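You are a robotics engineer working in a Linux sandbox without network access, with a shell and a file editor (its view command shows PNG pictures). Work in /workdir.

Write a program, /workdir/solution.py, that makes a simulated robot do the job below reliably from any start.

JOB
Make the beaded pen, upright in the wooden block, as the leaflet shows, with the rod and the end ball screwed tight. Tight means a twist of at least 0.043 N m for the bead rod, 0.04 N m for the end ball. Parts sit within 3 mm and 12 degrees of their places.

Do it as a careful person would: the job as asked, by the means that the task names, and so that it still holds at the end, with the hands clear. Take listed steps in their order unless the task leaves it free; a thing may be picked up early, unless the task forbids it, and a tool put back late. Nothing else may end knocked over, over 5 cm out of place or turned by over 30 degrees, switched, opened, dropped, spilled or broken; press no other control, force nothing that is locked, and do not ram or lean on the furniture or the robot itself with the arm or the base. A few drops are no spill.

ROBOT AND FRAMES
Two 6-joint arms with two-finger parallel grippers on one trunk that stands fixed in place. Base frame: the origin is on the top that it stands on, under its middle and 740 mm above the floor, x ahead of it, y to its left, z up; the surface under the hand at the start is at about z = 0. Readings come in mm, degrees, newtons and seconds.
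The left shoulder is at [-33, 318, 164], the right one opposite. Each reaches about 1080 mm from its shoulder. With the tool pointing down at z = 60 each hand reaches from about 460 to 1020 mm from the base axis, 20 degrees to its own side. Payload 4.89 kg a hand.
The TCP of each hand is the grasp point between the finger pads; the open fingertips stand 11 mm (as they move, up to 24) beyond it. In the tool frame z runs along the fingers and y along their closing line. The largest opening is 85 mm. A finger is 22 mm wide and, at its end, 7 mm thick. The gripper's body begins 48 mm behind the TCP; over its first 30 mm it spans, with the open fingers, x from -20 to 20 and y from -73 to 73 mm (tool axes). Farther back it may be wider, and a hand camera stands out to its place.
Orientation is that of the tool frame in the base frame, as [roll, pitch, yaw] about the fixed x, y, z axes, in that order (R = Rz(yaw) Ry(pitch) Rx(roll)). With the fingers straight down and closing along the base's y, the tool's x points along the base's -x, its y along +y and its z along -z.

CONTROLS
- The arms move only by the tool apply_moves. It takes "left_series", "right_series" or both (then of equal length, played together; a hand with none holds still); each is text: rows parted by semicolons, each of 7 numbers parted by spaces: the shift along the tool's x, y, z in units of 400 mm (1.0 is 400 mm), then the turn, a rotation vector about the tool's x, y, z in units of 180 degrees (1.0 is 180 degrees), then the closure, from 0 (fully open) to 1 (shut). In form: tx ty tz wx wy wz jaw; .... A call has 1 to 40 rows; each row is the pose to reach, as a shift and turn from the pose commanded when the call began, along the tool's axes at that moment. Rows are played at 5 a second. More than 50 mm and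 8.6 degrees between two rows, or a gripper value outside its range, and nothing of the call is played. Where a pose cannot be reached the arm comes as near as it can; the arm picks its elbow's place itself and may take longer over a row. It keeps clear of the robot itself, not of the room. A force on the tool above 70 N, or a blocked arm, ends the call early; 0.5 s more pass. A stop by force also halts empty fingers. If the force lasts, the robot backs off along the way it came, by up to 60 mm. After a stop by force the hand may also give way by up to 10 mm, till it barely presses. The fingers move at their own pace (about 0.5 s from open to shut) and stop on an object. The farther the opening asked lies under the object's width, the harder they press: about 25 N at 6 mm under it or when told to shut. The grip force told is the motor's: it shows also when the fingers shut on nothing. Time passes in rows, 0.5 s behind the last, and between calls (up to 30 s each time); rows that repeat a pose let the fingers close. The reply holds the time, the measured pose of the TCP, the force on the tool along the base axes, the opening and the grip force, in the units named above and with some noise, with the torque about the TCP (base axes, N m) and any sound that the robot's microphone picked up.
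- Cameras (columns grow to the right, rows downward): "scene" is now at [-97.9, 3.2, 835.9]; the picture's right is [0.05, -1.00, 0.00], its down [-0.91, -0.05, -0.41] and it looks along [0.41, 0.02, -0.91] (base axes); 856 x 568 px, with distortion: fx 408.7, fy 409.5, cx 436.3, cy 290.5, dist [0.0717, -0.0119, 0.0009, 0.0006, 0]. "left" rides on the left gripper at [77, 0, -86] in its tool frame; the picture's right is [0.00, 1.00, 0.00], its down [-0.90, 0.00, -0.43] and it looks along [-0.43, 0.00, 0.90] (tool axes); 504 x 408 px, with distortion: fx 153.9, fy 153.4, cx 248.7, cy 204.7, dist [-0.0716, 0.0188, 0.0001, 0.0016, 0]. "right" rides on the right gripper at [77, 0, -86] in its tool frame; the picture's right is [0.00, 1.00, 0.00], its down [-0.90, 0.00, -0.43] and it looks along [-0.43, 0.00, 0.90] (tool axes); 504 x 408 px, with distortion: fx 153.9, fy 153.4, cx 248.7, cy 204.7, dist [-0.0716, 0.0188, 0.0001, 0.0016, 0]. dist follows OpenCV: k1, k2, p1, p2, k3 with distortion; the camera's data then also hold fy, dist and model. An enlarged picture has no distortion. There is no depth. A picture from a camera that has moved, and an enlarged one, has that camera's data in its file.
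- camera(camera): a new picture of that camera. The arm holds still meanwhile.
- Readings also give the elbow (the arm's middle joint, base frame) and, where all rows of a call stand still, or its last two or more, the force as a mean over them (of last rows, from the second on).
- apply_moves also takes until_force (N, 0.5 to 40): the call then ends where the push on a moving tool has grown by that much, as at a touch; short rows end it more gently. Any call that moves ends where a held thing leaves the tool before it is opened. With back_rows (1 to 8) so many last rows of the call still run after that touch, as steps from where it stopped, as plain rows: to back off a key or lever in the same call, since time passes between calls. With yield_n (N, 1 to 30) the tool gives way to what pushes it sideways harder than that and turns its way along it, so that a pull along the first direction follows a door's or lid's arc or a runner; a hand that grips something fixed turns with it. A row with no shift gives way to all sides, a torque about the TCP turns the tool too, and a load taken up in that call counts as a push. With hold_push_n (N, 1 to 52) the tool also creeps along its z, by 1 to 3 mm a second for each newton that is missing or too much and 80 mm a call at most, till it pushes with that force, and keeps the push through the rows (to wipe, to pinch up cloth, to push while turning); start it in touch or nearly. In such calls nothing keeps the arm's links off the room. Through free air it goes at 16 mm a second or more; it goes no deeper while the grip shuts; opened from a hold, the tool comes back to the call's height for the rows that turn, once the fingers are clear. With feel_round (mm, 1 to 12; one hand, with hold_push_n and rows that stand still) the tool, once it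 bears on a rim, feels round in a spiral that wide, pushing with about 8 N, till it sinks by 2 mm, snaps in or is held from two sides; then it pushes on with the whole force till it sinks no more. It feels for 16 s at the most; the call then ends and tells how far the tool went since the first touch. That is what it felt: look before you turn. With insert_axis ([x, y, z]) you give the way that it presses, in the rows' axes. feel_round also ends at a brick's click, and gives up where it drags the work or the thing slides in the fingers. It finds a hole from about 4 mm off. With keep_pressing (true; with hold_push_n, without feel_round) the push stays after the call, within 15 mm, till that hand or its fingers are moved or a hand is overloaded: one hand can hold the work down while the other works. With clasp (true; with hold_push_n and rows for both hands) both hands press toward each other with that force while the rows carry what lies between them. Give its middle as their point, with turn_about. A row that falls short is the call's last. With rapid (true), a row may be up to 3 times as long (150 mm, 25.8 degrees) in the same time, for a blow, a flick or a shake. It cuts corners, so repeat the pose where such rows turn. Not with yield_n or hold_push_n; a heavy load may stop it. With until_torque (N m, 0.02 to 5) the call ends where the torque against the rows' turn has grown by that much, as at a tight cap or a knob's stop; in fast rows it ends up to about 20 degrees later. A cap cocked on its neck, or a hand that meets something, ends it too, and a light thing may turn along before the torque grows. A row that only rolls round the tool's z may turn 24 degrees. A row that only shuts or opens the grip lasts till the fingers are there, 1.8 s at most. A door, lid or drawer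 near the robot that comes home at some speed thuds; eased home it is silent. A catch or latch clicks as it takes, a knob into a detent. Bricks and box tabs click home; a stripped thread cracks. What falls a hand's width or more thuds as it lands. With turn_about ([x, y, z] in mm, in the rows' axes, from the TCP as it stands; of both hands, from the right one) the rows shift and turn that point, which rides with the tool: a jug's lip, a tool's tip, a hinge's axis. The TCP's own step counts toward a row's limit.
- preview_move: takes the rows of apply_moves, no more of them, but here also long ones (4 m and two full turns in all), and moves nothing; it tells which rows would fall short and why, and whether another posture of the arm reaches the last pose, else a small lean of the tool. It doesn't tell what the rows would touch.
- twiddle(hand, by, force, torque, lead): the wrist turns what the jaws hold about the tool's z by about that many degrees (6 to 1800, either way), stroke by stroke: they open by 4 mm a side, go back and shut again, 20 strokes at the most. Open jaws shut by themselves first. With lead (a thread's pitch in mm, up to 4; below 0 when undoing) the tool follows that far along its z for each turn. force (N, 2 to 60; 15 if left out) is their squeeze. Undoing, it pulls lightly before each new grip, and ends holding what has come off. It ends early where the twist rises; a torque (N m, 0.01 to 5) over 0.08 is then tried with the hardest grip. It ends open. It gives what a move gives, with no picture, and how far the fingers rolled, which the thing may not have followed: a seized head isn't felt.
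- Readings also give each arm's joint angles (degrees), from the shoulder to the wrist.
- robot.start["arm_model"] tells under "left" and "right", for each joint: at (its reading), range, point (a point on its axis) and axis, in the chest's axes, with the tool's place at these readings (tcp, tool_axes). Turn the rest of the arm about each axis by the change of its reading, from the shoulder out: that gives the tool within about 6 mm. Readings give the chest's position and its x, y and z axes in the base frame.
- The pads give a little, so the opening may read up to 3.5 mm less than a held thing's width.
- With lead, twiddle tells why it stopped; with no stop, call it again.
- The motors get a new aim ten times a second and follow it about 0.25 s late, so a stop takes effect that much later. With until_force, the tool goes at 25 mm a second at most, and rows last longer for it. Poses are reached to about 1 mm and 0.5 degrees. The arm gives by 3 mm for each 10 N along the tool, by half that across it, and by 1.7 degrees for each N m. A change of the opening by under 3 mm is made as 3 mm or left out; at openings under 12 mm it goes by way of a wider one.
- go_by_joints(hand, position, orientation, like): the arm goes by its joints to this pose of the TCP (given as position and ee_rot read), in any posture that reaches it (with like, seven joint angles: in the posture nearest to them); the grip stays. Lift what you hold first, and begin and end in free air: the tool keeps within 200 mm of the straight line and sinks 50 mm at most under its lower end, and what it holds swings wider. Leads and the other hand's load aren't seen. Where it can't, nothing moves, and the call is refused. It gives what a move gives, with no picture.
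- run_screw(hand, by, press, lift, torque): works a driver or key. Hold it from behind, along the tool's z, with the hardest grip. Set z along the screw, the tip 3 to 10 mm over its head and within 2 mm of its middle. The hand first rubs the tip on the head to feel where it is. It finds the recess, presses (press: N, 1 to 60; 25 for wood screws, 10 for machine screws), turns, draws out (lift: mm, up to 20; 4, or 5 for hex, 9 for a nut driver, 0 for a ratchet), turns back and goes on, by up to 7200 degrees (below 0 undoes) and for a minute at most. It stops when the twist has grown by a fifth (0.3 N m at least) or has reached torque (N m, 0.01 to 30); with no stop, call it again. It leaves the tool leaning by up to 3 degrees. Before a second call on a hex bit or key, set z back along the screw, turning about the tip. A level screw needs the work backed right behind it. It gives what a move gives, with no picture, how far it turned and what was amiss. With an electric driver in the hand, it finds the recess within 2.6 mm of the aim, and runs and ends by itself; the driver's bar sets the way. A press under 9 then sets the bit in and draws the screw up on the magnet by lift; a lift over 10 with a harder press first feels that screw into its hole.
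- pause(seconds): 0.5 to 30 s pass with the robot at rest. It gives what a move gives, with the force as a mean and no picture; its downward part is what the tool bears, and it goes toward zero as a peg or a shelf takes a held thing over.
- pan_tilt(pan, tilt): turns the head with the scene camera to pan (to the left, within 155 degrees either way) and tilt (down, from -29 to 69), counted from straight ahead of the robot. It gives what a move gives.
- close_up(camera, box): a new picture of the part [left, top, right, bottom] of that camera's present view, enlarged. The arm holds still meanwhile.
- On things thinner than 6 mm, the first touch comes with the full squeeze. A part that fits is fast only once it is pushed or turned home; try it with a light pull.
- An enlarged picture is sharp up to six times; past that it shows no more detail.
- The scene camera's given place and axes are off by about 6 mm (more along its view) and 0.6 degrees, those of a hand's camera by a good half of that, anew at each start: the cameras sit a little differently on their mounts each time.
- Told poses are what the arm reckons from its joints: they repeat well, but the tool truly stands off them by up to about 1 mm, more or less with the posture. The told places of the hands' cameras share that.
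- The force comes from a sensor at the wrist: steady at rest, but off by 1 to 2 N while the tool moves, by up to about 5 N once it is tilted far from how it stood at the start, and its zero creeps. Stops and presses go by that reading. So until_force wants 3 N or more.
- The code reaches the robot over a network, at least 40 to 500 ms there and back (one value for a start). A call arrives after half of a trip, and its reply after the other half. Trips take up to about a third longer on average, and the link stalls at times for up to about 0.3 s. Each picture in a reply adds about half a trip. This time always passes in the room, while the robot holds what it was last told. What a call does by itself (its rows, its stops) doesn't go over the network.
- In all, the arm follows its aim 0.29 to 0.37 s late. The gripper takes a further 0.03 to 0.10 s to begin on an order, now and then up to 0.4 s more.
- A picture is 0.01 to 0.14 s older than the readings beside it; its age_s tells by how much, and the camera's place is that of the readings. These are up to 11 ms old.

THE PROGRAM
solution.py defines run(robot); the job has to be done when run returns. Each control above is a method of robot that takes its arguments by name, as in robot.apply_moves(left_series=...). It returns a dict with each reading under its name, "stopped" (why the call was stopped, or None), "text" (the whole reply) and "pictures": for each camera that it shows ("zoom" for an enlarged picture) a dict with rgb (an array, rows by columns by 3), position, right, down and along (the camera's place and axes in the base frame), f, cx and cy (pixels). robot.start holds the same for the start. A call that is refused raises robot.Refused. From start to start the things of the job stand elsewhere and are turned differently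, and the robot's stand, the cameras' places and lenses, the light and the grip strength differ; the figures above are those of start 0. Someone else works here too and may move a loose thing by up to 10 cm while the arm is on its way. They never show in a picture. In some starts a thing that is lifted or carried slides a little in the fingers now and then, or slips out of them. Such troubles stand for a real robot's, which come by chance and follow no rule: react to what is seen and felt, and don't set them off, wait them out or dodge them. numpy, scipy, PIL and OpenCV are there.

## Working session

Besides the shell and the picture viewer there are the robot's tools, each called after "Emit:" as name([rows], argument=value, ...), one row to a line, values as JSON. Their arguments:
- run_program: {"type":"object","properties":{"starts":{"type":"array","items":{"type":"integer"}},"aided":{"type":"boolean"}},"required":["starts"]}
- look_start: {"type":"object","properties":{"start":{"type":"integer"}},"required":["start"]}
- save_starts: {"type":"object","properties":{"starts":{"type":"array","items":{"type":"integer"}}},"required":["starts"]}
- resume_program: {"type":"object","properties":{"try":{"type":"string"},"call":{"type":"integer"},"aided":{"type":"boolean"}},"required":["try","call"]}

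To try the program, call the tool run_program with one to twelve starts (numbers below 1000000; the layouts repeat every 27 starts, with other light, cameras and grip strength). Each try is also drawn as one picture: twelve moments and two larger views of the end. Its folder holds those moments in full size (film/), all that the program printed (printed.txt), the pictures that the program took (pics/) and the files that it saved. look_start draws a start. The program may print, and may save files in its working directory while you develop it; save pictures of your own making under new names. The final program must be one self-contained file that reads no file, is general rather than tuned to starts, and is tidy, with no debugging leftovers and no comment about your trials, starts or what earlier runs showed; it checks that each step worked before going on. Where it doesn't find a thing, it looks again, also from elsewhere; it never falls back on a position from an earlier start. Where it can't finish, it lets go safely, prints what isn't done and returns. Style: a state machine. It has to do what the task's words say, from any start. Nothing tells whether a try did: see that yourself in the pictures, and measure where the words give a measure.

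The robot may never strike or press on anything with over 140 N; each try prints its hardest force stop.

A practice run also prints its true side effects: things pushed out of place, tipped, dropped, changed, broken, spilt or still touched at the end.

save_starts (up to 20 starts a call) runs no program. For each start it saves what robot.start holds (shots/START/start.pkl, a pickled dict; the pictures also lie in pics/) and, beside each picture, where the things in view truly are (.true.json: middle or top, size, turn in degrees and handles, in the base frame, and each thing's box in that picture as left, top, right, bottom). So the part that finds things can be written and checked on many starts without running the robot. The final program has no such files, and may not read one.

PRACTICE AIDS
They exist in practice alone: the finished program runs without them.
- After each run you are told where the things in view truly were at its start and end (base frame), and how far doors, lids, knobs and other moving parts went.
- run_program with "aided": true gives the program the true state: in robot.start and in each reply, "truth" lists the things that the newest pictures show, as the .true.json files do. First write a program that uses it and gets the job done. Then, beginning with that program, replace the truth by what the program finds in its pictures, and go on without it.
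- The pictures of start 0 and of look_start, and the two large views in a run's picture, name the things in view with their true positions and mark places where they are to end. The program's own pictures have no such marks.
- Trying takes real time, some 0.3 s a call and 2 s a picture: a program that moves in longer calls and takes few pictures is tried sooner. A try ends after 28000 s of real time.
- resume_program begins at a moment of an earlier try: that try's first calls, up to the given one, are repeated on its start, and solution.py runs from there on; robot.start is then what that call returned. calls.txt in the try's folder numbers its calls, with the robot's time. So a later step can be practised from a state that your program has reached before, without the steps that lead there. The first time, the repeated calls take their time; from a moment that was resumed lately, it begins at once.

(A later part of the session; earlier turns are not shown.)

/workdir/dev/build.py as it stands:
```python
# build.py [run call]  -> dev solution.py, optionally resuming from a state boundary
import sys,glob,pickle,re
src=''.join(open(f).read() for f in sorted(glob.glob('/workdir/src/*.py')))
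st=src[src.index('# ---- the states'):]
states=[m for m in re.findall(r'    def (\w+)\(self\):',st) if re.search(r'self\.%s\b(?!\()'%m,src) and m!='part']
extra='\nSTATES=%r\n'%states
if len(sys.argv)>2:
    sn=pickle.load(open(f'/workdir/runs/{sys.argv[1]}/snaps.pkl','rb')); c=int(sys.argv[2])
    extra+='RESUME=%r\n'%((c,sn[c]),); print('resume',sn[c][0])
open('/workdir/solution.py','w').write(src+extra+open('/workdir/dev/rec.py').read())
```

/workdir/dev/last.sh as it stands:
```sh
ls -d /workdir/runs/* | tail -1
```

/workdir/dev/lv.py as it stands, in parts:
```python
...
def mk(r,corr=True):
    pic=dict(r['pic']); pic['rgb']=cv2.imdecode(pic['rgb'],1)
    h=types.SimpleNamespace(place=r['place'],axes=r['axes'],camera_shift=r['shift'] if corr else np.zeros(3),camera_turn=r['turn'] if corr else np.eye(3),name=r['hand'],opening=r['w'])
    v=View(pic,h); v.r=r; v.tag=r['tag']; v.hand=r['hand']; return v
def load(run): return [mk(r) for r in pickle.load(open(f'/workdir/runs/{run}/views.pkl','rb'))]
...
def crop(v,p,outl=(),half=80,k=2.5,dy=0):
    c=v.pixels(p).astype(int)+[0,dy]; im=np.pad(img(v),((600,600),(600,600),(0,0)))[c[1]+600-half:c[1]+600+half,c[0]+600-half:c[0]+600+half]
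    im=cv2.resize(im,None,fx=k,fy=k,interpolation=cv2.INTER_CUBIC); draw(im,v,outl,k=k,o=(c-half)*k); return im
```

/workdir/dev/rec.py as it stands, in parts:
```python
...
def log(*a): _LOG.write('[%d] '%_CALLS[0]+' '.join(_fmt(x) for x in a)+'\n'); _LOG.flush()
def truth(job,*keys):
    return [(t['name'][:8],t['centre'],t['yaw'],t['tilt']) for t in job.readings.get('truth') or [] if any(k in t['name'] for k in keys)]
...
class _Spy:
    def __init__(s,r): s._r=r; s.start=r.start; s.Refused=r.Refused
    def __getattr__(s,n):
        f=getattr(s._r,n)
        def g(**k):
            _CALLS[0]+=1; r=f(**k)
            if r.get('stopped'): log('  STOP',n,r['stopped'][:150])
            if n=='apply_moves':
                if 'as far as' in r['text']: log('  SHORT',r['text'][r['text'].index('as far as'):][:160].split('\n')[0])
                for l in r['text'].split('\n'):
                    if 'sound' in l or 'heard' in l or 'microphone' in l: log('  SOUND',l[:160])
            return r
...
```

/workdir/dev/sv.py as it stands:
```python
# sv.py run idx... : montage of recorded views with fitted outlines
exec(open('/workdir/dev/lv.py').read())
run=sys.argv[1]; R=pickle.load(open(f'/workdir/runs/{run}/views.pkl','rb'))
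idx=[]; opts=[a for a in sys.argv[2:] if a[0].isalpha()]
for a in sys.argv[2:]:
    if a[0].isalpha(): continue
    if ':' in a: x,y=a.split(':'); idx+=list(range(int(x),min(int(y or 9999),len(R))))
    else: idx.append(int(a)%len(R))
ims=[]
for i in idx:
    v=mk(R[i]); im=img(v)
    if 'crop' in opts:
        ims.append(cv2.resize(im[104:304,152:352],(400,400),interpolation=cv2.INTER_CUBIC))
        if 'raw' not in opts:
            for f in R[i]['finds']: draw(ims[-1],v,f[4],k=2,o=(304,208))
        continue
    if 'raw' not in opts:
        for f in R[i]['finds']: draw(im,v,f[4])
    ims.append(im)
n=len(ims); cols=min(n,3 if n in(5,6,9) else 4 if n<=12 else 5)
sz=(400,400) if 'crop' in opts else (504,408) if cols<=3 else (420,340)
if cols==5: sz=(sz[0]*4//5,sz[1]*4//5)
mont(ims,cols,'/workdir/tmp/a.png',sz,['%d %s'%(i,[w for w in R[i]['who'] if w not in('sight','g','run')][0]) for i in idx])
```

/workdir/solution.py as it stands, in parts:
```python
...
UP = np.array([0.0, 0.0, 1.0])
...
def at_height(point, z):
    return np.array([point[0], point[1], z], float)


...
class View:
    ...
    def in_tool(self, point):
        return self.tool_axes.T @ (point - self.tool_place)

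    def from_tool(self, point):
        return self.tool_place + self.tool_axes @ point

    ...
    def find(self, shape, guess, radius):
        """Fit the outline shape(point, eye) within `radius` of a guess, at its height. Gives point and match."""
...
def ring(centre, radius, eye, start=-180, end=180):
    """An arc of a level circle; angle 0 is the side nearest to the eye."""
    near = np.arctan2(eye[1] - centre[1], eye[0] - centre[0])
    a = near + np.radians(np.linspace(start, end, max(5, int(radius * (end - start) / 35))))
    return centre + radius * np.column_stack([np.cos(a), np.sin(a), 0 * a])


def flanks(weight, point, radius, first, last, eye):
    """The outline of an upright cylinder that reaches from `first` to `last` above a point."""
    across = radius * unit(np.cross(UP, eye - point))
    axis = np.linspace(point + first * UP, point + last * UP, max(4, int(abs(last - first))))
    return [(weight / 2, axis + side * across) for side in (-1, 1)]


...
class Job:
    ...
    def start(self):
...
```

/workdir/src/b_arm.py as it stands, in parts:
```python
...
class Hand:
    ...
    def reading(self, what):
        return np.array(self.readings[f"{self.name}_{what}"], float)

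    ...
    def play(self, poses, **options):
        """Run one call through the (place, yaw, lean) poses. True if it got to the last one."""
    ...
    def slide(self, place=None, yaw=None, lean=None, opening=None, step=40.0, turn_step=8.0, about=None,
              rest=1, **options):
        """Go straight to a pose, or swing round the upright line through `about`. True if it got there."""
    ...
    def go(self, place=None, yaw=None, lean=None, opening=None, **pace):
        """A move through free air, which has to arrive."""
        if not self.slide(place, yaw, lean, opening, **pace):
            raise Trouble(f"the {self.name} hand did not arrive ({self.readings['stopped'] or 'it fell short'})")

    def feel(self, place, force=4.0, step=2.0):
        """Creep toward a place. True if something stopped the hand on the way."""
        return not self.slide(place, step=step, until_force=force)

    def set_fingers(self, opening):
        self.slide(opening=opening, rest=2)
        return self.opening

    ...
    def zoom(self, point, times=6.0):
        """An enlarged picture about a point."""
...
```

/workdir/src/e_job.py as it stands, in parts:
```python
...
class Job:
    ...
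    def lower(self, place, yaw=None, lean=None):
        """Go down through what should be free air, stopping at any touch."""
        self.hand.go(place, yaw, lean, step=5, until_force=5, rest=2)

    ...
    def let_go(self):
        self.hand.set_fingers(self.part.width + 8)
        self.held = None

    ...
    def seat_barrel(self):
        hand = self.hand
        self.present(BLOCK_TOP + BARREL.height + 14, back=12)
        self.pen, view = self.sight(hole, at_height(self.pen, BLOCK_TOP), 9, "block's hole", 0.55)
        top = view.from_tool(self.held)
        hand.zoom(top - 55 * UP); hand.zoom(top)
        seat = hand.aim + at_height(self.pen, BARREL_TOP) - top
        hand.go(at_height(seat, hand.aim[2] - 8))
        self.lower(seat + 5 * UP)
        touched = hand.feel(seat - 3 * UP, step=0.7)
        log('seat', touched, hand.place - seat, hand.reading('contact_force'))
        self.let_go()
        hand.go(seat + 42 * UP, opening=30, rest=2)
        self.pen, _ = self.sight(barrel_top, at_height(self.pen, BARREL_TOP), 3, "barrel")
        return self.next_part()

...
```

View /workdir/tmp/a.png

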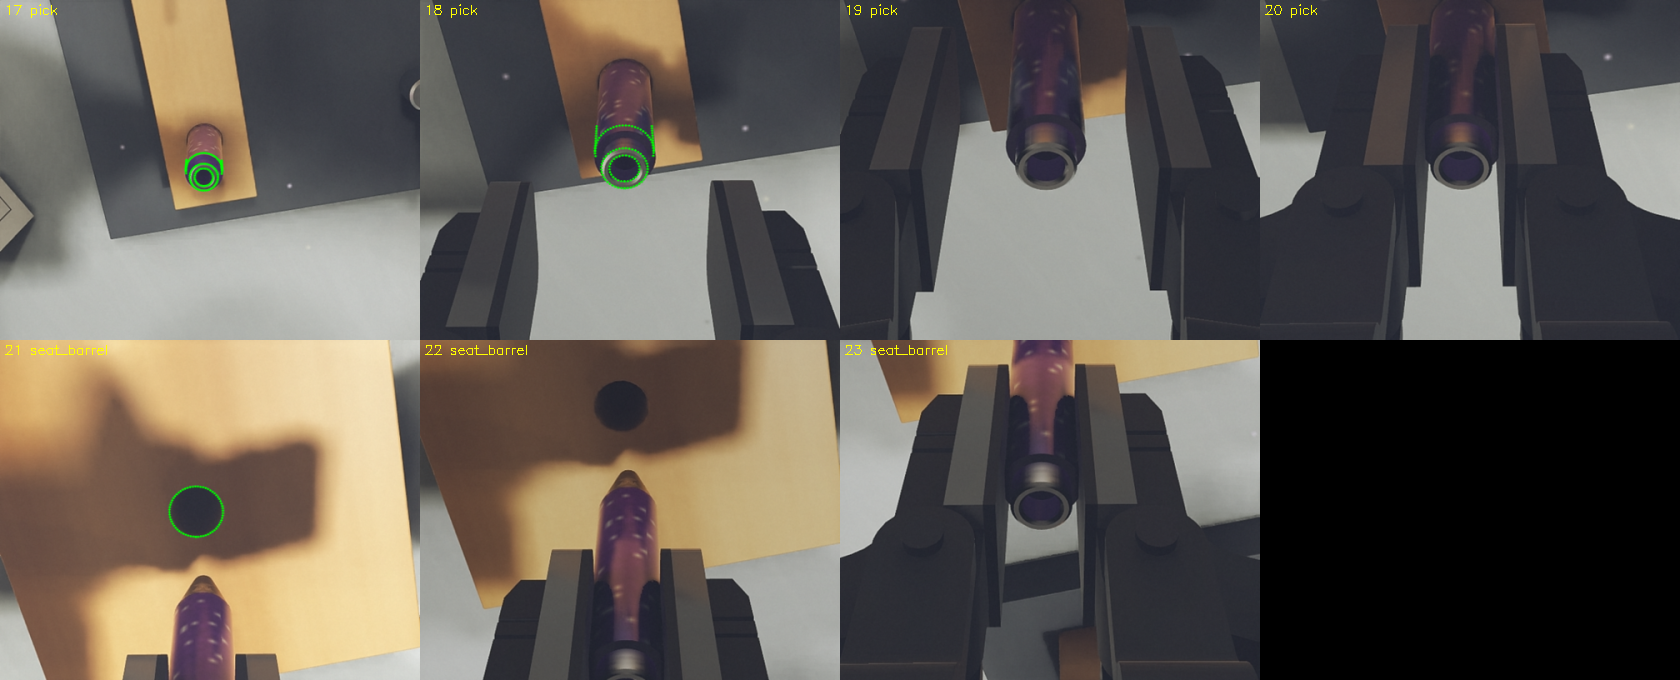

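```bash
cd /workdir && cat > /tmp/a.py <<'EOF'
exec(open('/workdir/dev/lv.py').read())
R=pickle.load(open('/workdir/runs/017_start16/views.pkl','rb'))
V=[mk(r) for r in R]
print('held',R[22]['held'])
for i in (19,20,23):
    v=V[i]; p,s=v.find(barrel_top,v.from_tool(R[22]['held']),3); print(i,v.in_tool(p),s,v.tool_place,R[i]['place'])
v=V[22]; top=v.from_tool(R[22]['held'])
o=[(1,ring(top-d*UP,r,v.eye,-90,90)) for d,r in((71,1.3),(62,3.9),(48,6))]+flanks(1,top,6,-48,-25,v.eye)
a=crop(v,top-58*UP,o,half=70,k=5)
v=V[17]; p=R[17]['finds'][0][2]; b=crop(v,p-20*UP,[(1,ring(at_height(p,48),6.3,v.eye,-90,90))],half=70,k=5)
cv2.imwrite('/workdir/tmp/a.png',np.hstack([a,b]))
for i in (17,18):
    v=V[i]; print(v.find(barrel_foot,at_height(p,48),3))
EOF
python3 /tmp/a.py
cat > dev/t1.py <<'EOF'
def run(robot): print(robot.start['text'][:900])
EOF
cp dev/t1.py solution.py
```

```text
held [-0.14  0.49 -0.44]
19 [-0.2   0.67 -0.44] 0.6168242497390231 [229.27 189.93  88.55] [229.  190.5  88.1]
20 [-0.05 -0.05 -0.44] 0.4735257288219714 [229.12 190.06  88.65] [228.9 190.6  88.3]
23 [-0.08  0.07 -0.45] 0.46747261254394434 [133.08 -47.25 131.34] [132.7 -46.8 131.1]
(array([228.39, 190.  ,  48.  ]), np.float64(0.6160825227322815))
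(array([228.45, 189.99,  48.  ]), np.float64(0.5845934828613375))
```

View /workdir/tmp/a.png

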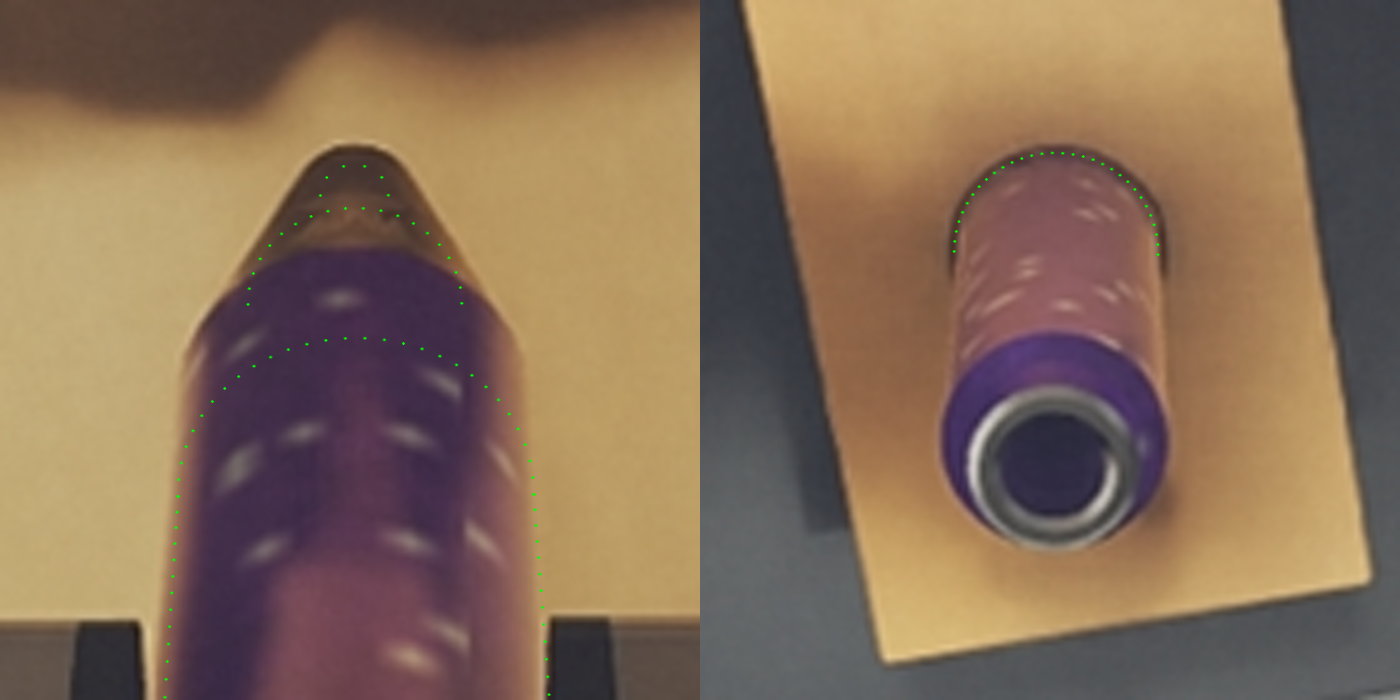

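Emit:
resume_program(try="017_start16", call=65)

```text
start 16: the program ran to its end; ended at 109 s after 0 calls; force stops 0; side effects: bp barrel is still touched; picture: runs/018_start16/film.png
truly, at the start (base frame, mm): wooden pen block middle [128.0, -57.0, 23.0], turned -110.0 degrees; short pen barrel middle [229.0, 191.0, 54.0], turned -108.0 degrees; brass ink cartridge middle [209.0, 125.0, 57.0], turned -108.0 degrees; pink bead middle [209.0, -200.0, 31.0], turned -101.0 degrees; gold spacer middle [243.0, -312.0, 28.0], turned -101.0 degrees; white bead middle [145.0, -240.0, 32.0], turned -101.0 degrees; big teal bead middle [199.0, -251.0, 34.0], turned -101.0 degrees; yellow bead middle [263.0, -210.0, 32.0], turned -101.0 degrees; gold spacer middle [155.0, -189.0, 28.0], turned -101.0 degrees; pink bead middle [189.0, -302.0, 31.0], turned -101.0 degrees; bead rod middle [148.0, 217.0, 66.0], turned -108.0 degrees; end ball middle [127.0, 151.0, 32.0], turned -108.0 degrees; beaded pen leaflet middle [441.0, 1.0, 133.0], turned -83.0 degrees; mica tub middle [515.0, -670.0, 35.0], turned -74.0 degrees; black bead middle [253.0, -261.0, 31.0], turned -101.0 degrees; pen parts board middle [181.0, 170.0, 24.0], turned -108.0 degrees
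truly, at the end (base frame, mm): wooden pen block middle [128.0, -57.0, 23.0], turned -110.0 degrees; short pen barrel middle [128.0, -57.0, 66.0], turned -112.0 degrees; brass ink cartridge middle [209.0, 124.0, 57.0], turned -108.0 degrees; pink bead middle [209.0, -200.0, 31.0], turned -101.0 degrees; gold spacer middle [243.0, -312.0, 28.0], turned -101.0 degrees; white bead middle [145.0, -240.0, 32.0], turned -101.0 degrees; big teal bead middle [199.0, -251.0, 34.0], turned -101.0 degrees; yellow bead middle [263.0, -210.0, 32.0], turned -101.0 degrees; gold spacer middle [155.0, -189.0, 28.0], turned -101.0 degrees; pink bead middle [189.0, -302.0, 31.0], turned -101.0 degrees; bead rod middle [149.0, 217.0, 66.0], turned -108.0 degrees; end ball middle [127.0, 150.0, 32.0], turned -108.0 degrees; bead board middle [199.0, -251.0, 16.0], turned -101.0 degrees; red bead middle [135.0, -291.0, 32.0], turned -101.0 degrees; black bead middle [253.0, -261.0, 31.0], turned -101.0 degrees; pen parts board middle [181.0, 170.0, 24.0], turned -108.0 degrees
time: 108.8
left_position: [20.7, 240.6, 569.6]
left_ee_rot: [180.0, 0.1, 110.0]
left_contact_force: [-0.8, 0.2, 0.3]
left_torque: [-0.02, -0.12, 0.01]
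left_opening: 29.9
left_gripper_force: 0.1
left_joint angles: [55.5, -33.5, 0.0, 75.1, 41.6, 90.0, -14.5]
left_elbow: [-78.9, 609.0, 518.0]
right_position: [127.6, -57.8, 100.1]
right_ee_rot: [-179.8, 0.1, -121.4]
right_contact_force: [0.2, 0.7, 1.2]
right_torque: [-0.08, 0.0, 0.0]
right_opening: 12.5
right_gripper_force: 22.2
right_joint angles: [58.2, -8.8, 0.0, 136.9, 128.3, 90.2, -0.4]
right_elbow: [20.0, -471.9, 583.9]
right joints allow a turn about the tool's z of: [170.0, -170.0]
chest position: [0.0, 0.2, 164.1]
chest axes: [[1.0, 0.0, 0.0], [0.0, 1.0, 0.0], [0.0, 0.0, 1.0]]
stopped in row 7 (right hand): the force on the tool changed by as much as was asked; the commanded pose now lies on the row's line, as far along as the tool
```

```bash
cd /workdir && python3 - <<'EOF'
s=open('src/e_job.py').read()
s=s.replace("""        self.lower(seat + 5 * UP)
        touched = hand.feel(seat - 3 * UP, step=0.7)
""","""        for h in (30, 27, 25, 23, 21, 19, 17, 14, 10, 5):
            hand.go(seat + h * UP, step=1, rest=2)
            log('  in', h, hand.place - seat, hand.reading('contact_force'), truth(self, 'barrel', 'block'))
        touched = hand.feel(seat - 3 * UP, step=0.7)
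""")
open('src/e_job.py','w').write(s)
s=open('dev/rec.py').read()
s=s.replace("log('  STOP',n,r['stopped'][:150])","log('  STOP',n,r['stopped'][:90],r[_JOB[0].hand.name+'_position'],r[_JOB[0].hand.name+'_contact_force'])")
open('dev/rec.py','w').write(s)
EOF
python3 dev/build.py 017_start16 56
```

```text
resume seat_barrel
```

Emit:
resume_program(try="017_start16", call=56, aided=true)

```text
start 16: the program crashed; ended at 105 s after 4 calls; force stops 0; side effects: bp barrel is still touched; picture: runs/019_start16/film.png
truly, at the start (base frame, mm): wooden pen block middle [128.0, -57.0, 23.0], turned -110.0 degrees; short pen barrel middle [229.0, 191.0, 54.0], turned -108.0 degrees; brass ink cartridge middle [209.0, 125.0, 57.0], turned -108.0 degrees; pink bead middle [209.0, -200.0, 31.0], turned -101.0 degrees; gold spacer middle [243.0, -312.0, 28.0], turned -101.0 degrees; white bead middle [145.0, -240.0, 32.0], turned -101.0 degrees; big teal bead middle [199.0, -251.0, 34.0], turned -101.0 degrees; yellow bead middle [263.0, -210.0, 32.0], turned -101.0 degrees; gold spacer middle [155.0, -189.0, 28.0], turned -101.0 degrees; pink bead middle [189.0, -302.0, 31.0], turned -101.0 degrees; bead rod middle [148.0, 217.0, 66.0], turned -108.0 degrees; end ball middle [127.0, 151.0, 32.0], turned -108.0 degrees; beaded pen leaflet middle [441.0, 1.0, 133.0], turned -83.0 degrees; mica tub middle [515.0, -670.0, 35.0], turned -74.0 degrees; black bead middle [253.0, -261.0, 31.0], turned -101.0 degrees; pen parts board middle [181.0, 170.0, 24.0], turned -108.0 degrees
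truly, at the end (base frame, mm): wooden pen block middle [128.0, -57.0, 23.0], turned -110.0 degrees; short pen barrel middle [133.0, -47.0, 96.0], turned -112.0 degrees; brass ink cartridge middle [209.0, 124.0, 57.0], turned -108.0 degrees; pink bead middle [209.0, -200.0, 31.0], turned -101.0 degrees; gold spacer middle [243.0, -312.0, 28.0], turned -101.0 degrees; white bead middle [145.0, -240.0, 32.0], turned -101.0 degrees; big teal bead middle [199.0, -251.0, 34.0], turned -101.0 degrees; yellow bead middle [263.0, -210.0, 32.0], turned -101.0 degrees; gold spacer middle [155.0, -189.0, 28.0], turned -101.0 degrees; pink bead middle [189.0, -302.0, 31.0], turned -101.0 degrees; bead rod middle [149.0, 217.0, 66.0], turned -108.0 degrees; end ball middle [127.0, 150.0, 32.0], turned -108.0 degrees; bead board middle [199.0, -251.0, 16.0], turned -101.0 degrees; pen parts board middle [181.0, 170.0, 24.0], turned -108.0 degrees; red bead middle [135.0, -291.0, 32.0], turned -101.0 degrees; black bead middle [253.0, -261.0, 31.0], turned -101.0 degrees
Traceback (most recent call last):
  File "solution.py", line 1002, in run
    try: _run(_Spy(robot))
         ~~~~^^^^^^^^^^^^^
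  File "solution.py", line 937, in run
    state = state()
  File "solution.py", line 991, in g
    _SNAPS[_CALLS[0]]=(f.__name__,_snap(self)); return f(self)
                                                       ~^^^^^^
  File "solution.py", line 760, in seat_barrel
    self.pen, view = self.sight(hole, at_height(self.pen, BLOCK_TOP), 9, "block's hole", 0.55)
                     ~~~~~~~~~~^^^^^^^^^^^^^^^^^^^^^^^^^^^^^^^^^^^^^^^^^^^^^^^^^^^^^^^^^^^^^^^
  File "solution.py", line 631, in sight
    view = self.hand.zoom(guess)
  File "solution.py", line 232, in zoom
    lens = self.robot.start["pictures"][self.name]
           ~~~~~~~~~~~~~~~~~~~~~~~~~~~~^^^^^^^^^^^
KeyError: 'right'
```

```bash
cd /workdir && cut -c1-230 $(sh dev/last.sh)/log.txt
```

```text
[0] == _resume 95.4
[56] == seat_barrel 95.4
[57] grip 238.4 0 30.0
```

```bash
cd /workdir && python3 - <<'EOF'
s=open('dev/build.py').read()
s=s.replace("print('resume',sn[c][0])","print('resume',sn[c][0])\n    v=[r['pic'] for r in pickle.load(open('/workdir/runs/017_start16/views.pkl','rb')) if 'dist' in r['pic']]\n    extra+='LENS=%r\\n'%{h:{k:(list(map(float,p[k])) if k=='dist' else p[k]) for k in('f','fy','cx','cy','dist')} for h,p in zip(('left','right'),v)}")
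open('dev/build.py','w').write(s)
s=open('dev/rec.py').read()
s=s.replace("    def __init__(s,r): s._r=r; s.start=r.start; s.Refused=r.Refused\n","""    def __init__(s,r):
        s._r=r; s.start=dict(r.start); s.Refused=r.Refused
        if 'RESUME' in globals(): s.start['pictures']={h:dict(l,rgb=np.zeros((408,504,3))) for h,l in LENS.items()}
""")
open('dev/rec.py','w').write(s)
EOF
python3 - <<'EOF'
import pickle
for s in (0,1,2,5,9,16,19):
    d=pickle.load(open(f'/workdir/shots/{s}/start.pkl','rb'))
    print(s,[(round(p['f'],1),round(p['cx'],1),round(p['cy'],1),p['dist'][0]) for h,p in d['pictures'].items() if h!='scene'])
EOF
python3 dev/build.py 017_start16 56
```

```text
0 [(153.9, 248.7, 204.7, np.float64(-0.0716)), (153.9, 248.7, 204.7, np.float64(-0.0716))]
1 [(153.9, 248.7, 204.7, np.float64(-0.0716)), (153.9, 248.7, 204.7, np.float64(-0.0716))]
2 [(153.9, 248.7, 204.7, np.float64(-0.0716)), (153.9, 248.7, 204.7, np.float64(-0.0716))]
5 [(153.9, 248.7, 204.7, np.float64(-0.0716)), (153.9, 248.7, 204.7, np.float64(-0.0716))]
9 [(153.9, 248.7, 204.7, np.float64(-0.0716)), (153.9, 248.7, 204.7, np.float64(-0.0716))]
16 [(153.9, 248.7, 204.7, np.float64(-0.0716)), (153.9, 248.7, 204.7, np.float64(-0.0716))]
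19 [(153.9, 248.7, 204.7, np.float64(-0.0716)), (153.9, 248.7, 204.7, np.float64(-0.0716))]
resume seat_barrel
```

Emit:
resume_program(try="017_start16", call=56, aided=true)

```text
start 16: the program crashed; ended at 123 s after 16 calls; force stops 0; side effects: bp barrel is still touched; picture: runs/020_start16/film.png
truly, at the start (base frame, mm): wooden pen block middle [128.0, -57.0, 23.0], turned -110.0 degrees; short pen barrel middle [229.0, 191.0, 54.0], turned -108.0 degrees; brass ink cartridge middle [209.0, 125.0, 57.0], turned -108.0 degrees; pink bead middle [209.0, -200.0, 31.0], turned -101.0 degrees; gold spacer middle [243.0, -312.0, 28.0], turned -101.0 degrees; white bead middle [145.0, -240.0, 32.0], turned -101.0 degrees; big teal bead middle [199.0, -251.0, 34.0], turned -101.0 degrees; yellow bead middle [263.0, -210.0, 32.0], turned -101.0 degrees; gold spacer middle [155.0, -189.0, 28.0], turned -101.0 degrees; pink bead middle [189.0, -302.0, 31.0], turned -101.0 degrees; bead rod middle [148.0, 217.0, 66.0], turned -108.0 degrees; end ball middle [127.0, 151.0, 32.0], turned -108.0 degrees; beaded pen leaflet middle [441.0, 1.0, 133.0], turned -83.0 degrees; mica tub middle [515.0, -670.0, 35.0], turned -74.0 degrees; black bead middle [253.0, -261.0, 31.0], turned -101.0 degrees; pen parts board middle [181.0, 170.0, 24.0], turned -108.0 degrees
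truly, at the end (base frame, mm): wooden pen block middle [128.0, -57.0, 23.0], turned -110.0 degrees; short pen barrel middle [129.0, -56.0, 65.0], turned -113.0 degrees; brass ink cartridge middle [209.0, 124.0, 57.0], turned -108.0 degrees; pink bead middle [209.0, -200.0, 31.0], turned -101.0 degrees; white bead middle [145.0, -240.0, 32.0], turned -101.0 degrees; big teal bead middle [199.0, -251.0, 34.0], turned -101.0 degrees; yellow bead middle [263.0, -210.0, 32.0], turned -101.0 degrees; gold spacer middle [155.0, -189.0, 28.0], turned -101.0 degrees; pink bead middle [189.0, -302.0, 31.0], turned -101.0 degrees; bead rod middle [149.0, 217.0, 66.0], turned -108.0 degrees; end ball middle [127.0, 150.0, 32.0], turned -108.0 degrees; bead board middle [199.0, -251.0, 16.0], turned -101.0 degrees; red bead middle [135.0, -291.0, 32.0], turned -101.0 degrees; pen parts board middle [181.0, 170.0, 24.0], turned -108.0 degrees; black bead middle [253.0, -261.0, 31.0], turned -101.0 degrees; beaded pen leaflet middle [441.0, 1.0, 133.0], turned -83.0 degrees
Traceback (most recent call last):
  File "solution.py", line 1005, in run
    try: _run(_Spy(robot))
         ~~~~^^^^^^^^^^^^^
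  File "solution.py", line 937, in run
    state = state()
  File "solution.py", line 994, in g
    _SNAPS[_CALLS[0]]=(f.__name__,_snap(self)); return f(self)
                                                       ~^^^^^^
  File "solution.py", line 766, in seat_barrel
    hand.go(seat + h * UP, step=1, rest=2)
    ~~~~~~~^^^^^^^^^^^^^^^^^^^^^^^^^^^^^^^
  File "solution.py", line 210, in go
    raise Trouble(f"the {self.name} hand did not arrive ({self.readings['stopped'] or 'it fell short'})")
<run_path>.Trouble: the right hand did not arrive (it fell short)
```

```bash
cd /workdir && cut -c1-230 $(sh dev/last.sh)/log.txt
```

```text
[0] == _resume 95.4
[56] == seat_barrel 95.4
[57] grip 238.4 0 30.0
[61] sight block's hole [127.79 -58.23  46.  ] [ 1.79 -1.23  0.  ] 0.705 #0
[65]   in 30 [-0.34  0.03 30.22] [-0.2  0.1  0.6] [('wooden p', [128.0, -57.0, 23.0], -110.0, 0), ('short pe', [128.0, -57.0, 75.0], -112.0, 0)]
[66]   in 27 [-0.44 -0.07 27.32] [0.3 0.5 0.1] [('wooden p', [128.0, -57.0, 23.0], -110.0, 0), ('short pe', [128.0, -57.0, 72.0], -112.0, 0)]
[67]   in 25 [-0.44  0.13 25.32] [0.1 0.5 0.3] [('wooden p', [128.0, -57.0, 23.0], -110.0, 0), ('short pe', [128.0, -57.0, 70.0], -113.0, 0)]
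[68]   in 23 [ 0.46 -0.17 22.92] [-0.1  0.6  0.4] [('wooden p', [128.0, -57.0, 23.0], -110.0, 0), ('short pe', [129.0, -58.0, 68.0], -113.0, 0)]
[69]   in 21 [-0.34  0.13 21.42] [-1.2  0.7  1.1] [('wooden p', [128.0, -57.0, 23.0], -110.0, 0), ('short pe', [129.0, -58.0, 66.0], -112.0, 0)]
[70]   in 19 [ 0.06  0.13 20.52] [-2.9  0.4  6.1] [('wooden p', [128.0, -57.0, 23.0], -110.0, 0), ('short pe', [129.0, -57.0, 66.0], -112.0, 0)]
[71]   in 17 [ 0.06  0.63 20.42] [-2.2 -0.7 11.8] [('wooden p', [128.0, -57.0, 23.0], -110.0, 0), ('short pe', [129.0, -57.0, 65.0], -113.0, 1)]
```

```bash
cd /workdir && python3 - <<'EOF'
s=open('src/e_job.py').read()
a=s.index("        for h in (30, 27"); b=s.index("        self.let_go()\n        hand.go(seat + 42")
s=s[:a]+"""        touched = hand.feel(seat + 3 * UP, step=2)
        log('in', touched, hand.place - seat, hand.reading('contact_force'))
        hand.press(6, 2)
        log('seat', hand.place - seat, hand.reading('contact_force'), self.readings['text'][-420:], truth(self, 'barrel', 'block'))
"""+s[b:]
open('src/e_job.py','w').write(s)
s=open('src/b_arm.py').read()
s=s.replace('''    def set_fingers(self''','''    def press(self, force, search):
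        """Push along the tool till it sinks no more, feeling round for the way in where it bears on a rim."""
        self.play([(self.aim, self.yaw, self.lean)] * 10, hold_push_n=force, feel_round=search)
        self.aim, self.aim_axes = self.place, self.axes

    def set_fingers(self''')
open('src/b_arm.py','w').write(s)
EOF
python3 dev/build.py 017_start16 56
```

```text
resume seat_barrel
```

Emit:
resume_program(try="017_start16", call=56, aided=true)

```text
start 16: the program crashed; ended at 143 s after 26 calls; force stops 0; side effects: none; picture: runs/021_start16/film.png
truly, at the start (base frame, mm): wooden pen block middle [128.0, -57.0, 23.0], turned -110.0 degrees; short pen barrel middle [229.0, 191.0, 54.0], turned -108.0 degrees; brass ink cartridge middle [209.0, 125.0, 57.0], turned -108.0 degrees; pink bead middle [209.0, -200.0, 31.0], turned -101.0 degrees; gold spacer middle [243.0, -312.0, 28.0], turned -101.0 degrees; white bead middle [145.0, -240.0, 32.0], turned -101.0 degrees; big teal bead middle [199.0, -251.0, 34.0], turned -101.0 degrees; yellow bead middle [263.0, -210.0, 32.0], turned -101.0 degrees; gold spacer middle [155.0, -189.0, 28.0], turned -101.0 degrees; pink bead middle [189.0, -302.0, 31.0], turned -101.0 degrees; bead rod middle [148.0, 217.0, 66.0], turned -108.0 degrees; end ball middle [127.0, 151.0, 32.0], turned -108.0 degrees; beaded pen leaflet middle [441.0, 1.0, 133.0], turned -83.0 degrees; mica tub middle [515.0, -670.0, 35.0], turned -74.0 degrees; black bead middle [253.0, -261.0, 31.0], turned -101.0 degrees; pen parts board middle [181.0, 170.0, 24.0], turned -108.0 degrees
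truly, at the end (base frame, mm): wooden pen block middle [128.0, -57.0, 23.0], turned -110.0 degrees; short pen barrel middle [128.0, -57.0, 46.0], turned -113.0 degrees; brass ink cartridge middle [208.0, 124.0, 57.0], turned -113.0 degrees; pink bead middle [209.0, -200.0, 31.0], turned -101.0 degrees; gold spacer middle [243.0, -312.0, 28.0], turned -101.0 degrees; white bead middle [145.0, -240.0, 32.0], turned -101.0 degrees; big teal bead middle [199.0, -251.0, 34.0], turned -101.0 degrees; yellow bead middle [263.0, -210.0, 32.0], turned -101.0 degrees; gold spacer middle [155.0, -189.0, 28.0], turned -101.0 degrees; pink bead middle [189.0, -302.0, 31.0], turned -101.0 degrees; bead rod middle [149.0, 217.0, 66.0], turned -108.0 degrees; end ball middle [128.0, 150.0, 32.0], turned -108.0 degrees; pen parts board middle [182.0, 170.0, 24.0], turned -108.0 degrees; beaded pen leaflet middle [441.0, 1.0, 133.0], turned -83.0 degrees; bead board middle [199.0, -251.0, 16.0], turned -101.0 degrees; black bead middle [253.0, -261.0, 31.0], turned -101.0 degrees
barrel: in place
Traceback (most recent call last):
  File "solution.py", line 1009, in run
    try: _run(_Spy(robot))
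         ~~~~^^^^^^^^^^^^^
  File "solution.py", line 941, in run
    state = state()
  File "solution.py", line 998, in g
    _SNAPS[_CALLS[0]]=(f.__name__,_snap(self)); return f(self)
                                                       ~^^^^^^
  File "solution.py", line 741, in pick
    hand.go(hand.aim + 40 * UP, step=8)
    ~~~~~~~^^^^^^^^^^^^^^^^^^^^^^^^^^^^
  File "solution.py", line 210, in go
    raise Trouble(f"the {self.name} hand did not arrive ({self.readings['stopped'] or 'it fell short'})")
<run_path>.Trouble: the right hand did not arrive (stopped in row 6 (right hand): the held thing left the tool; the commanded pose is now the measured one)
```

```bash
cd /workdir && cut -c1-330 $(sh dev/last.sh)/log.txt | grep -v "board\|layout"
```

```text
[0] == _resume 95.4
[56] == seat_barrel 95.4
[57] grip 238.4 0 30.0
[61] sight block's hole [127.73 -58.14  46.  ] [ 1.73 -1.14  0.  ] 0.711 #0
[65]   STOP apply_moves stopped in row 14 (right hand): the force on the tool changed by as much as was asked; the [127.7, -58.1, 100.3] [0.0, 0.1, 1.0]
[65] in True [-0.18  0.12 20.56] [0.  0.1 1. ]
[66]   STOP apply_moves stopped in row 10 (right hand): it sank and bears again, or is held from two sides; the co [126.7, -57.6, 80.1] [-0.1, 0.3, 0.8]
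[66] seat [-1.18  0.62  0.36] [-0.1  0.3  0.8] .9, 0.0, 138.3, 132.0, 90.6, 0.7]
right_elbow: [30.9, -453.9, 587.1]
right joints allow a turn about the tool's z of: [170.0, -170.0]
the right tool went since the first touch: [-1.2, 0.3, -20.2]
chest position: [0.0, 0.2, 164.1]
chest axes: [[1.0, 0.0, 0.0], [0.0, 1.0, 0.0], [0.0, 0.0, 1.0]]
stopped in row 10 (right hand): it sank and bears again, or is held from two sides; the commanded pose is now the measured one [('wooden p', [128.0, -57.0, 23.0], -110.0, 0), ('short pe', [128.0, -57.0, 46.0], -113.0, 1)]
[69] sight barrel [127.89 -58.05  81.  ] [0.16 0.09 0.  ] 0.731 #3
[69] == locate 120.5
[72] == pick 125.0
[73] grip 240.9 0 30.0
[75] pick cartridge [209.11 123.24  96.  ] [0.54 0.95 0.  ] 0.745 #5
[77] pick cartridge [209.51 123.24  96.  ] [0.39 0.01 0.  ] 0.768 #6
[80] gripped 4.4 18.7 [-0.9  0.5  0.5]
[82]   STOP apply_moves stopped in row 6 (right hand): the held thing left the tool; the commanded pose is now the [209.4, 123.5, 148.4] [0.1, 0.6, -0.2]
```

```bash
cd /workdir && python3 dev/sv.py 021_start16 3 5:
```

```text
(no output)
```

View /workdir/tmp/a.png

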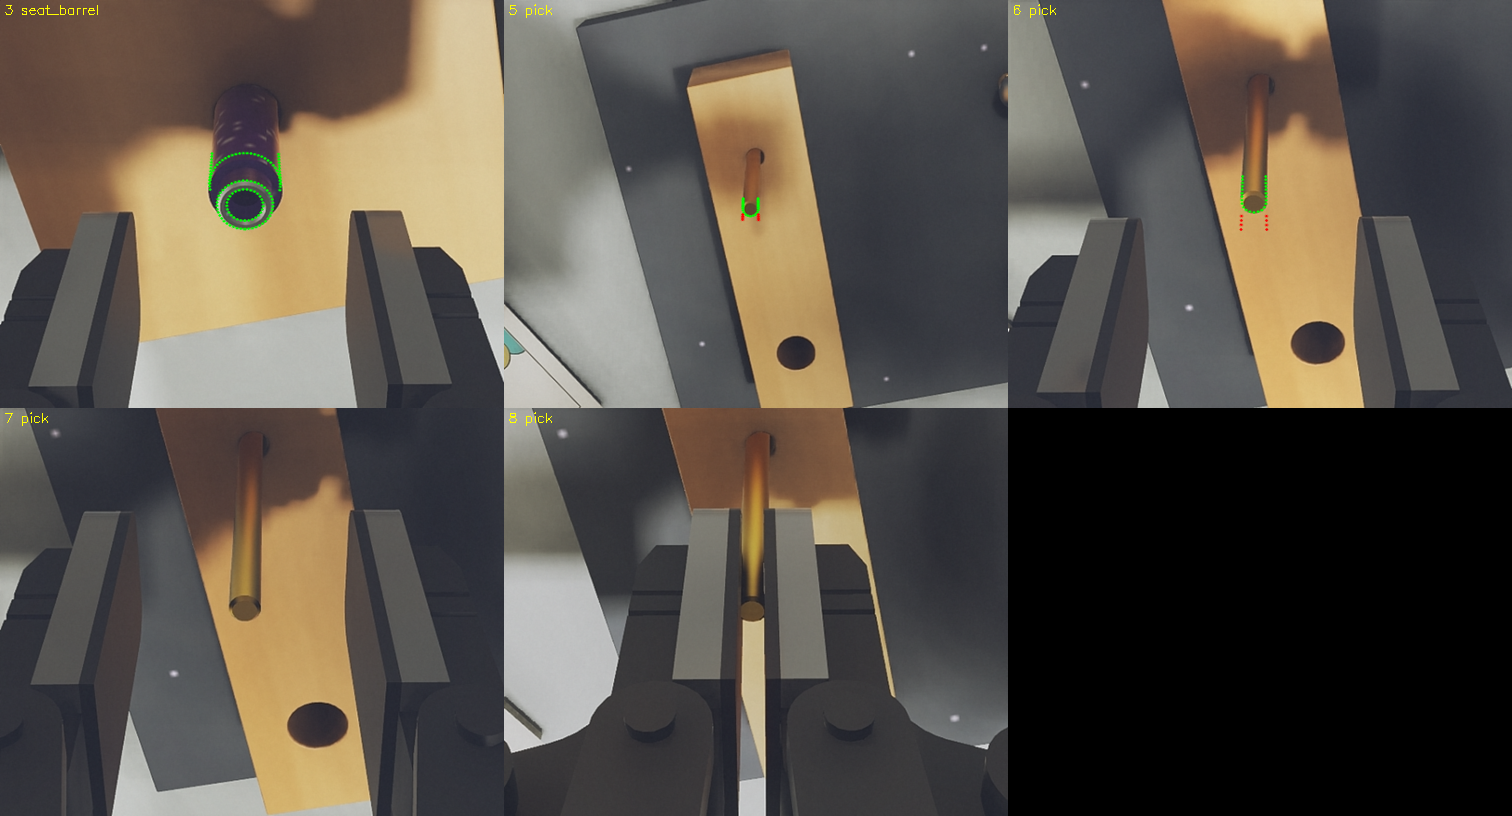

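```bash
cd /workdir && cp src/e_job.py tmp/e_job.bak && python3 - <<'EOF'
s=open('src/e_job.py').read()
s=s.replace("        hand.go(hand.aim + 40 * UP, step=8)\n","""        for k in range(14):
            ok = hand.slide(hand.aim + 4 * UP, step=8)
            log('lift', ok, hand.place, hand.opening, hand.reading('gripper_force'), hand.reading('contact_force'), truth(self, 'cartr', 'parts b'))
            hand.zoom(view.from_tool(self.held) + (4 * k - 10) * UP)
        raise SystemExit
""")
open('src/e_job.py','w').write(s)
EOF
python3 dev/build.py 021_start16 72; cp tmp/e_job.bak src/e_job.py
```

```text
resume pick
```

Emit:
resume_program(try="021_start16", call=72, aided=true)

```text
start 16: the program ran to its end; ended at 157 s after 37 calls; force stops 0; side effects: bp refill is still touched; picture: runs/022_start16/film.png
truly, at the start (base frame, mm): wooden pen block middle [128.0, -57.0, 23.0], turned -110.0 degrees; short pen barrel middle [229.0, 191.0, 54.0], turned -108.0 degrees; brass ink cartridge middle [209.0, 125.0, 57.0], turned -108.0 degrees; pink bead middle [209.0, -200.0, 31.0], turned -101.0 degrees; gold spacer middle [243.0, -312.0, 28.0], turned -101.0 degrees; white bead middle [145.0, -240.0, 32.0], turned -101.0 degrees; big teal bead middle [199.0, -251.0, 34.0], turned -101.0 degrees; yellow bead middle [263.0, -210.0, 32.0], turned -101.0 degrees; gold spacer middle [155.0, -189.0, 28.0], turned -101.0 degrees; pink bead middle [189.0, -302.0, 31.0], turned -101.0 degrees; bead rod middle [148.0, 217.0, 66.0], turned -108.0 degrees; end ball middle [127.0, 151.0, 32.0], turned -108.0 degrees; beaded pen leaflet middle [441.0, 1.0, 133.0], turned -83.0 degrees; mica tub middle [515.0, -670.0, 35.0], turned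 -74.0 degrees; black bead middle [253.0, -261.0, 31.0], turned -101.0 degrees; pen parts board middle [181.0, 170.0, 24.0], turned -108.0 degrees
truly, at the end (base frame, mm): wooden pen block middle [128.0, -57.0, 23.0], turned -110.0 degrees; short pen barrel middle [128.0, -57.0, 46.0], turned -113.0 degrees; brass ink cartridge middle [210.0, 124.0, 113.0], turned -119.0 degrees; pink bead middle [209.0, -200.0, 31.0], turned -101.0 degrees; gold spacer middle [243.0, -312.0, 28.0], turned -101.0 degrees; white bead middle [145.0, -240.0, 32.0], turned -101.0 degrees; big teal bead middle [199.0, -251.0, 34.0], turned -101.0 degrees; yellow bead middle [263.0, -210.0, 32.0], turned -101.0 degrees; gold spacer middle [155.0, -189.0, 28.0], turned -101.0 degrees; pink bead middle [189.0, -302.0, 31.0], turned -101.0 degrees; bead rod middle [149.0, 217.0, 66.0], turned -108.0 degrees; end ball middle [128.0, 150.0, 32.0], turned -108.0 degrees; pen parts board middle [181.0, 170.0, 24.0], turned -108.0 degrees; beaded pen leaflet middle [441.0, 1.0, 133.0], turned -83.0 degrees; bead board middle [199.0, -251.0, 16.0], turned -101.0 degrees; black bead middle [253.0, -261.0, 31.0], turned -101.0 degrees
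```

```bash
cd /workdir && cut -c1-200 $(sh dev/last.sh)/log.txt | grep -v "board\|layout"
```

```text
[0] == _resume 125.1
[72] == pick 125.1
[73] grip 240.9 0 30.0
[75] pick cartridge [209.18 122.92  96.  ] [0.6  0.63 0.  ] 0.762 #0
[77] pick cartridge [209.19 123.09  96.  ] [0.01 0.17 0.  ] 0.769 #1
[80] gripped 4.4 17.9 [-0.6  0.7  0.5]
[82] lift True [209.  123.2 113.1] 3.9 18.1 [-0.3  0.3  0.1] [('brass in', [209.0, 124.0, 61.0], -119.0, 1), ('pen part', [181.0, 170.0, 24.0], -108.0, 0)]
[84] lift True [209.  123.3 116.9] 3.9 18.1 [-0.2  0.5 -0.2] [('brass in', [209.0, 124.0, 65.0], -119.0, 1), ('pen part', [181.0, 170.0, 24.0], -108.0, 0)]
[86] lift True [208.8 123.2 120.9] 3.9 18.1 [ 0.   0.2 -0.5] [('brass in', [209.0, 124.0, 69.0], -119.0, 1), ('pen part', [181.0, 170.0, 24.0], -108.0, 0)]
[88] lift True [209.1 123.7 125.2] 3.9 18.7 [-0.1  0.6 -0.2] [('brass in', [209.0, 124.0, 73.0], -119.0, 1), ('pen part', [181.0, 170.0, 24.0], -108.0, 0)]
[90] lift True [209.  123.4 129.1] 3.9 18.4 [-0.1  0.5 -0.7] [('brass in', [209.0, 124.0, 76.0], -119.0, 1), ('pen part', [181.0, 170.0, 24.0], -108.0, 0)]
[92] lift True [209.  123.3 132.8] 3.9 18.1 [-0.3  0.5 -0.4] [('brass in', [209.0, 124.0, 80.0], -119.0, 1), ('pen part', [181.0, 170.0, 24.0], -108.0, 0)]
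[94] lift True [209.  123.4 137. ] 3.9 18.7 [-0.2  0.3 -1. ] [('brass in', [209.0, 124.0, 84.0], -119.0, 1), ('pen part', [181.0, 170.0, 24.0], -108.0, 0)]
[96] lift True [208.9 123.6 140.8] 3.9 18.8 [-0.3  0.2 -0.3] [('brass in', [209.0, 124.0, 88.0], -119.0, 1), ('pen part', [181.0, 170.0, 24.0], -108.0, 0)]
[98] lift True [208.9 123.4 144.6] 3.9 18.9 [-0.2  0.5 -0.5] [('brass in', [209.0, 124.0, 92.0], -119.0, 1), ('pen part', [181.0, 170.0, 24.0], -108.0, 0)]
[100] lift True [209.  123.4 148.6] 3.9 18.8 [-0.2  0.7 -0.4] [('brass in', [209.0, 124.0, 96.0], -119.0, 1), ('pen part', [181.0, 170.0, 24.0], -108.0, 0)]
[102] lift True [209.  123.4 153. ] 3.9 18.2 [-0.1  0.3 -0.2] [('brass in', [210.0, 123.0, 101.0], -119.0, 0), ('pen part', [181.0, 170.0, 24.0], -108.0, 0)]
[104] lift True [208.9 123.3 157.2] 3.9 18.8 [ 0.1  0.2 -0.6] [('brass in', [210.0, 123.0, 105.0], -119.0, 0), ('pen part', [181.0, 170.0, 24.0], -108.0, 0)]
[106] lift True [208.9 123.4 161.3] 3.9 18.4 [ 0.   0.5 -0.4] [('brass in', [210.0, 124.0, 109.0], -119.0, 0), ('pen part', [181.0, 170.0, 24.0], -108.0, 0)]
[108] lift True [209.1 123.2 165. ] 3.9 17.9 [-0.3  0.2 -0.4] [('brass in', [210.0, 124.0, 113.0], -119.0, 0), ('pen part', [181.0, 170.0, 24.0], -108.0, 0)]
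```

```bash
cd /workdir && python3 dev/build.py 021_start16 72
```

```text
resume pick
```

Emit:
resume_program(try="021_start16", call=72, aided=true)

```text
start 16: the program ran to its end; ended at 745 s after 347 calls; force stops 0; side effects: bp barrel is still touched; bp ball is still touched; picture: runs/023_start16/film.png
truly, at the start (base frame, mm): wooden pen block middle [128.0, -57.0, 23.0], turned -110.0 degrees; short pen barrel middle [229.0, 191.0, 54.0], turned -108.0 degrees; brass ink cartridge middle [209.0, 125.0, 57.0], turned -108.0 degrees; pink bead middle [209.0, -200.0, 31.0], turned -101.0 degrees; gold spacer middle [243.0, -312.0, 28.0], turned -101.0 degrees; white bead middle [145.0, -240.0, 32.0], turned -101.0 degrees; big teal bead middle [199.0, -251.0, 34.0], turned -101.0 degrees; yellow bead middle [263.0, -210.0, 32.0], turned -101.0 degrees; gold spacer middle [155.0, -189.0, 28.0], turned -101.0 degrees; pink bead middle [189.0, -302.0, 31.0], turned -101.0 degrees; bead rod middle [148.0, 217.0, 66.0], turned -108.0 degrees; end ball middle [127.0, 151.0, 32.0], turned -108.0 degrees; beaded pen leaflet middle [441.0, 1.0, 133.0], turned -83.0 degrees; mica tub middle [515.0, -670.0, 35.0], turned -74.0 degrees; black bead middle [253.0, -261.0, 31.0], turned -101.0 degrees; pen parts board middle [181.0, 170.0, 24.0], turned -108.0 degrees
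truly, at the end (base frame, mm): wooden pen block middle [126.0, -61.0, 23.0], turned -112.0 degrees; short pen barrel middle [126.0, -61.0, 46.0], turned -117.0 degrees; pink bead middle [126.0, -61.0, 100.0], turned -118.0 degrees; white bead middle [127.0, -61.0, 116.0], turned -103.0 degrees; big teal bead middle [127.0, -61.0, 130.0], turned -102.0 degrees; yellow bead middle [127.0, -61.0, 144.0], turned -138.0 degrees; gold spacer middle [126.0, -61.0, 108.0], turned -116.0 degrees; pink bead middle [126.0, -61.0, 160.0], turned -99.0 degrees; bead rod middle [126.0, -61.0, 124.0], turned -124.0 degrees; end ball middle [201.0, -170.0, 501.0], turned -133.0 degrees; bead board middle [199.0, -251.0, 16.0], turned -101.0 degrees; pen parts board middle [181.0, 170.0, 24.0], turned -108.0 degrees; red bead middle [135.0, -291.0, 32.0], turned -101.0 degrees; black bead middle [253.0, -261.0, 31.0], turned -101.0 degrees; beaded pen leaflet middle [441.0, 1.0, 133.0], turned -83.0 degrees
cartridge: in place
bead rod: in place
pink bead: in place
gold spacer: in place
white bead: in place
teal bead: in place
yellow bead: in place
gold spacer: in place
pink bead: in place
```

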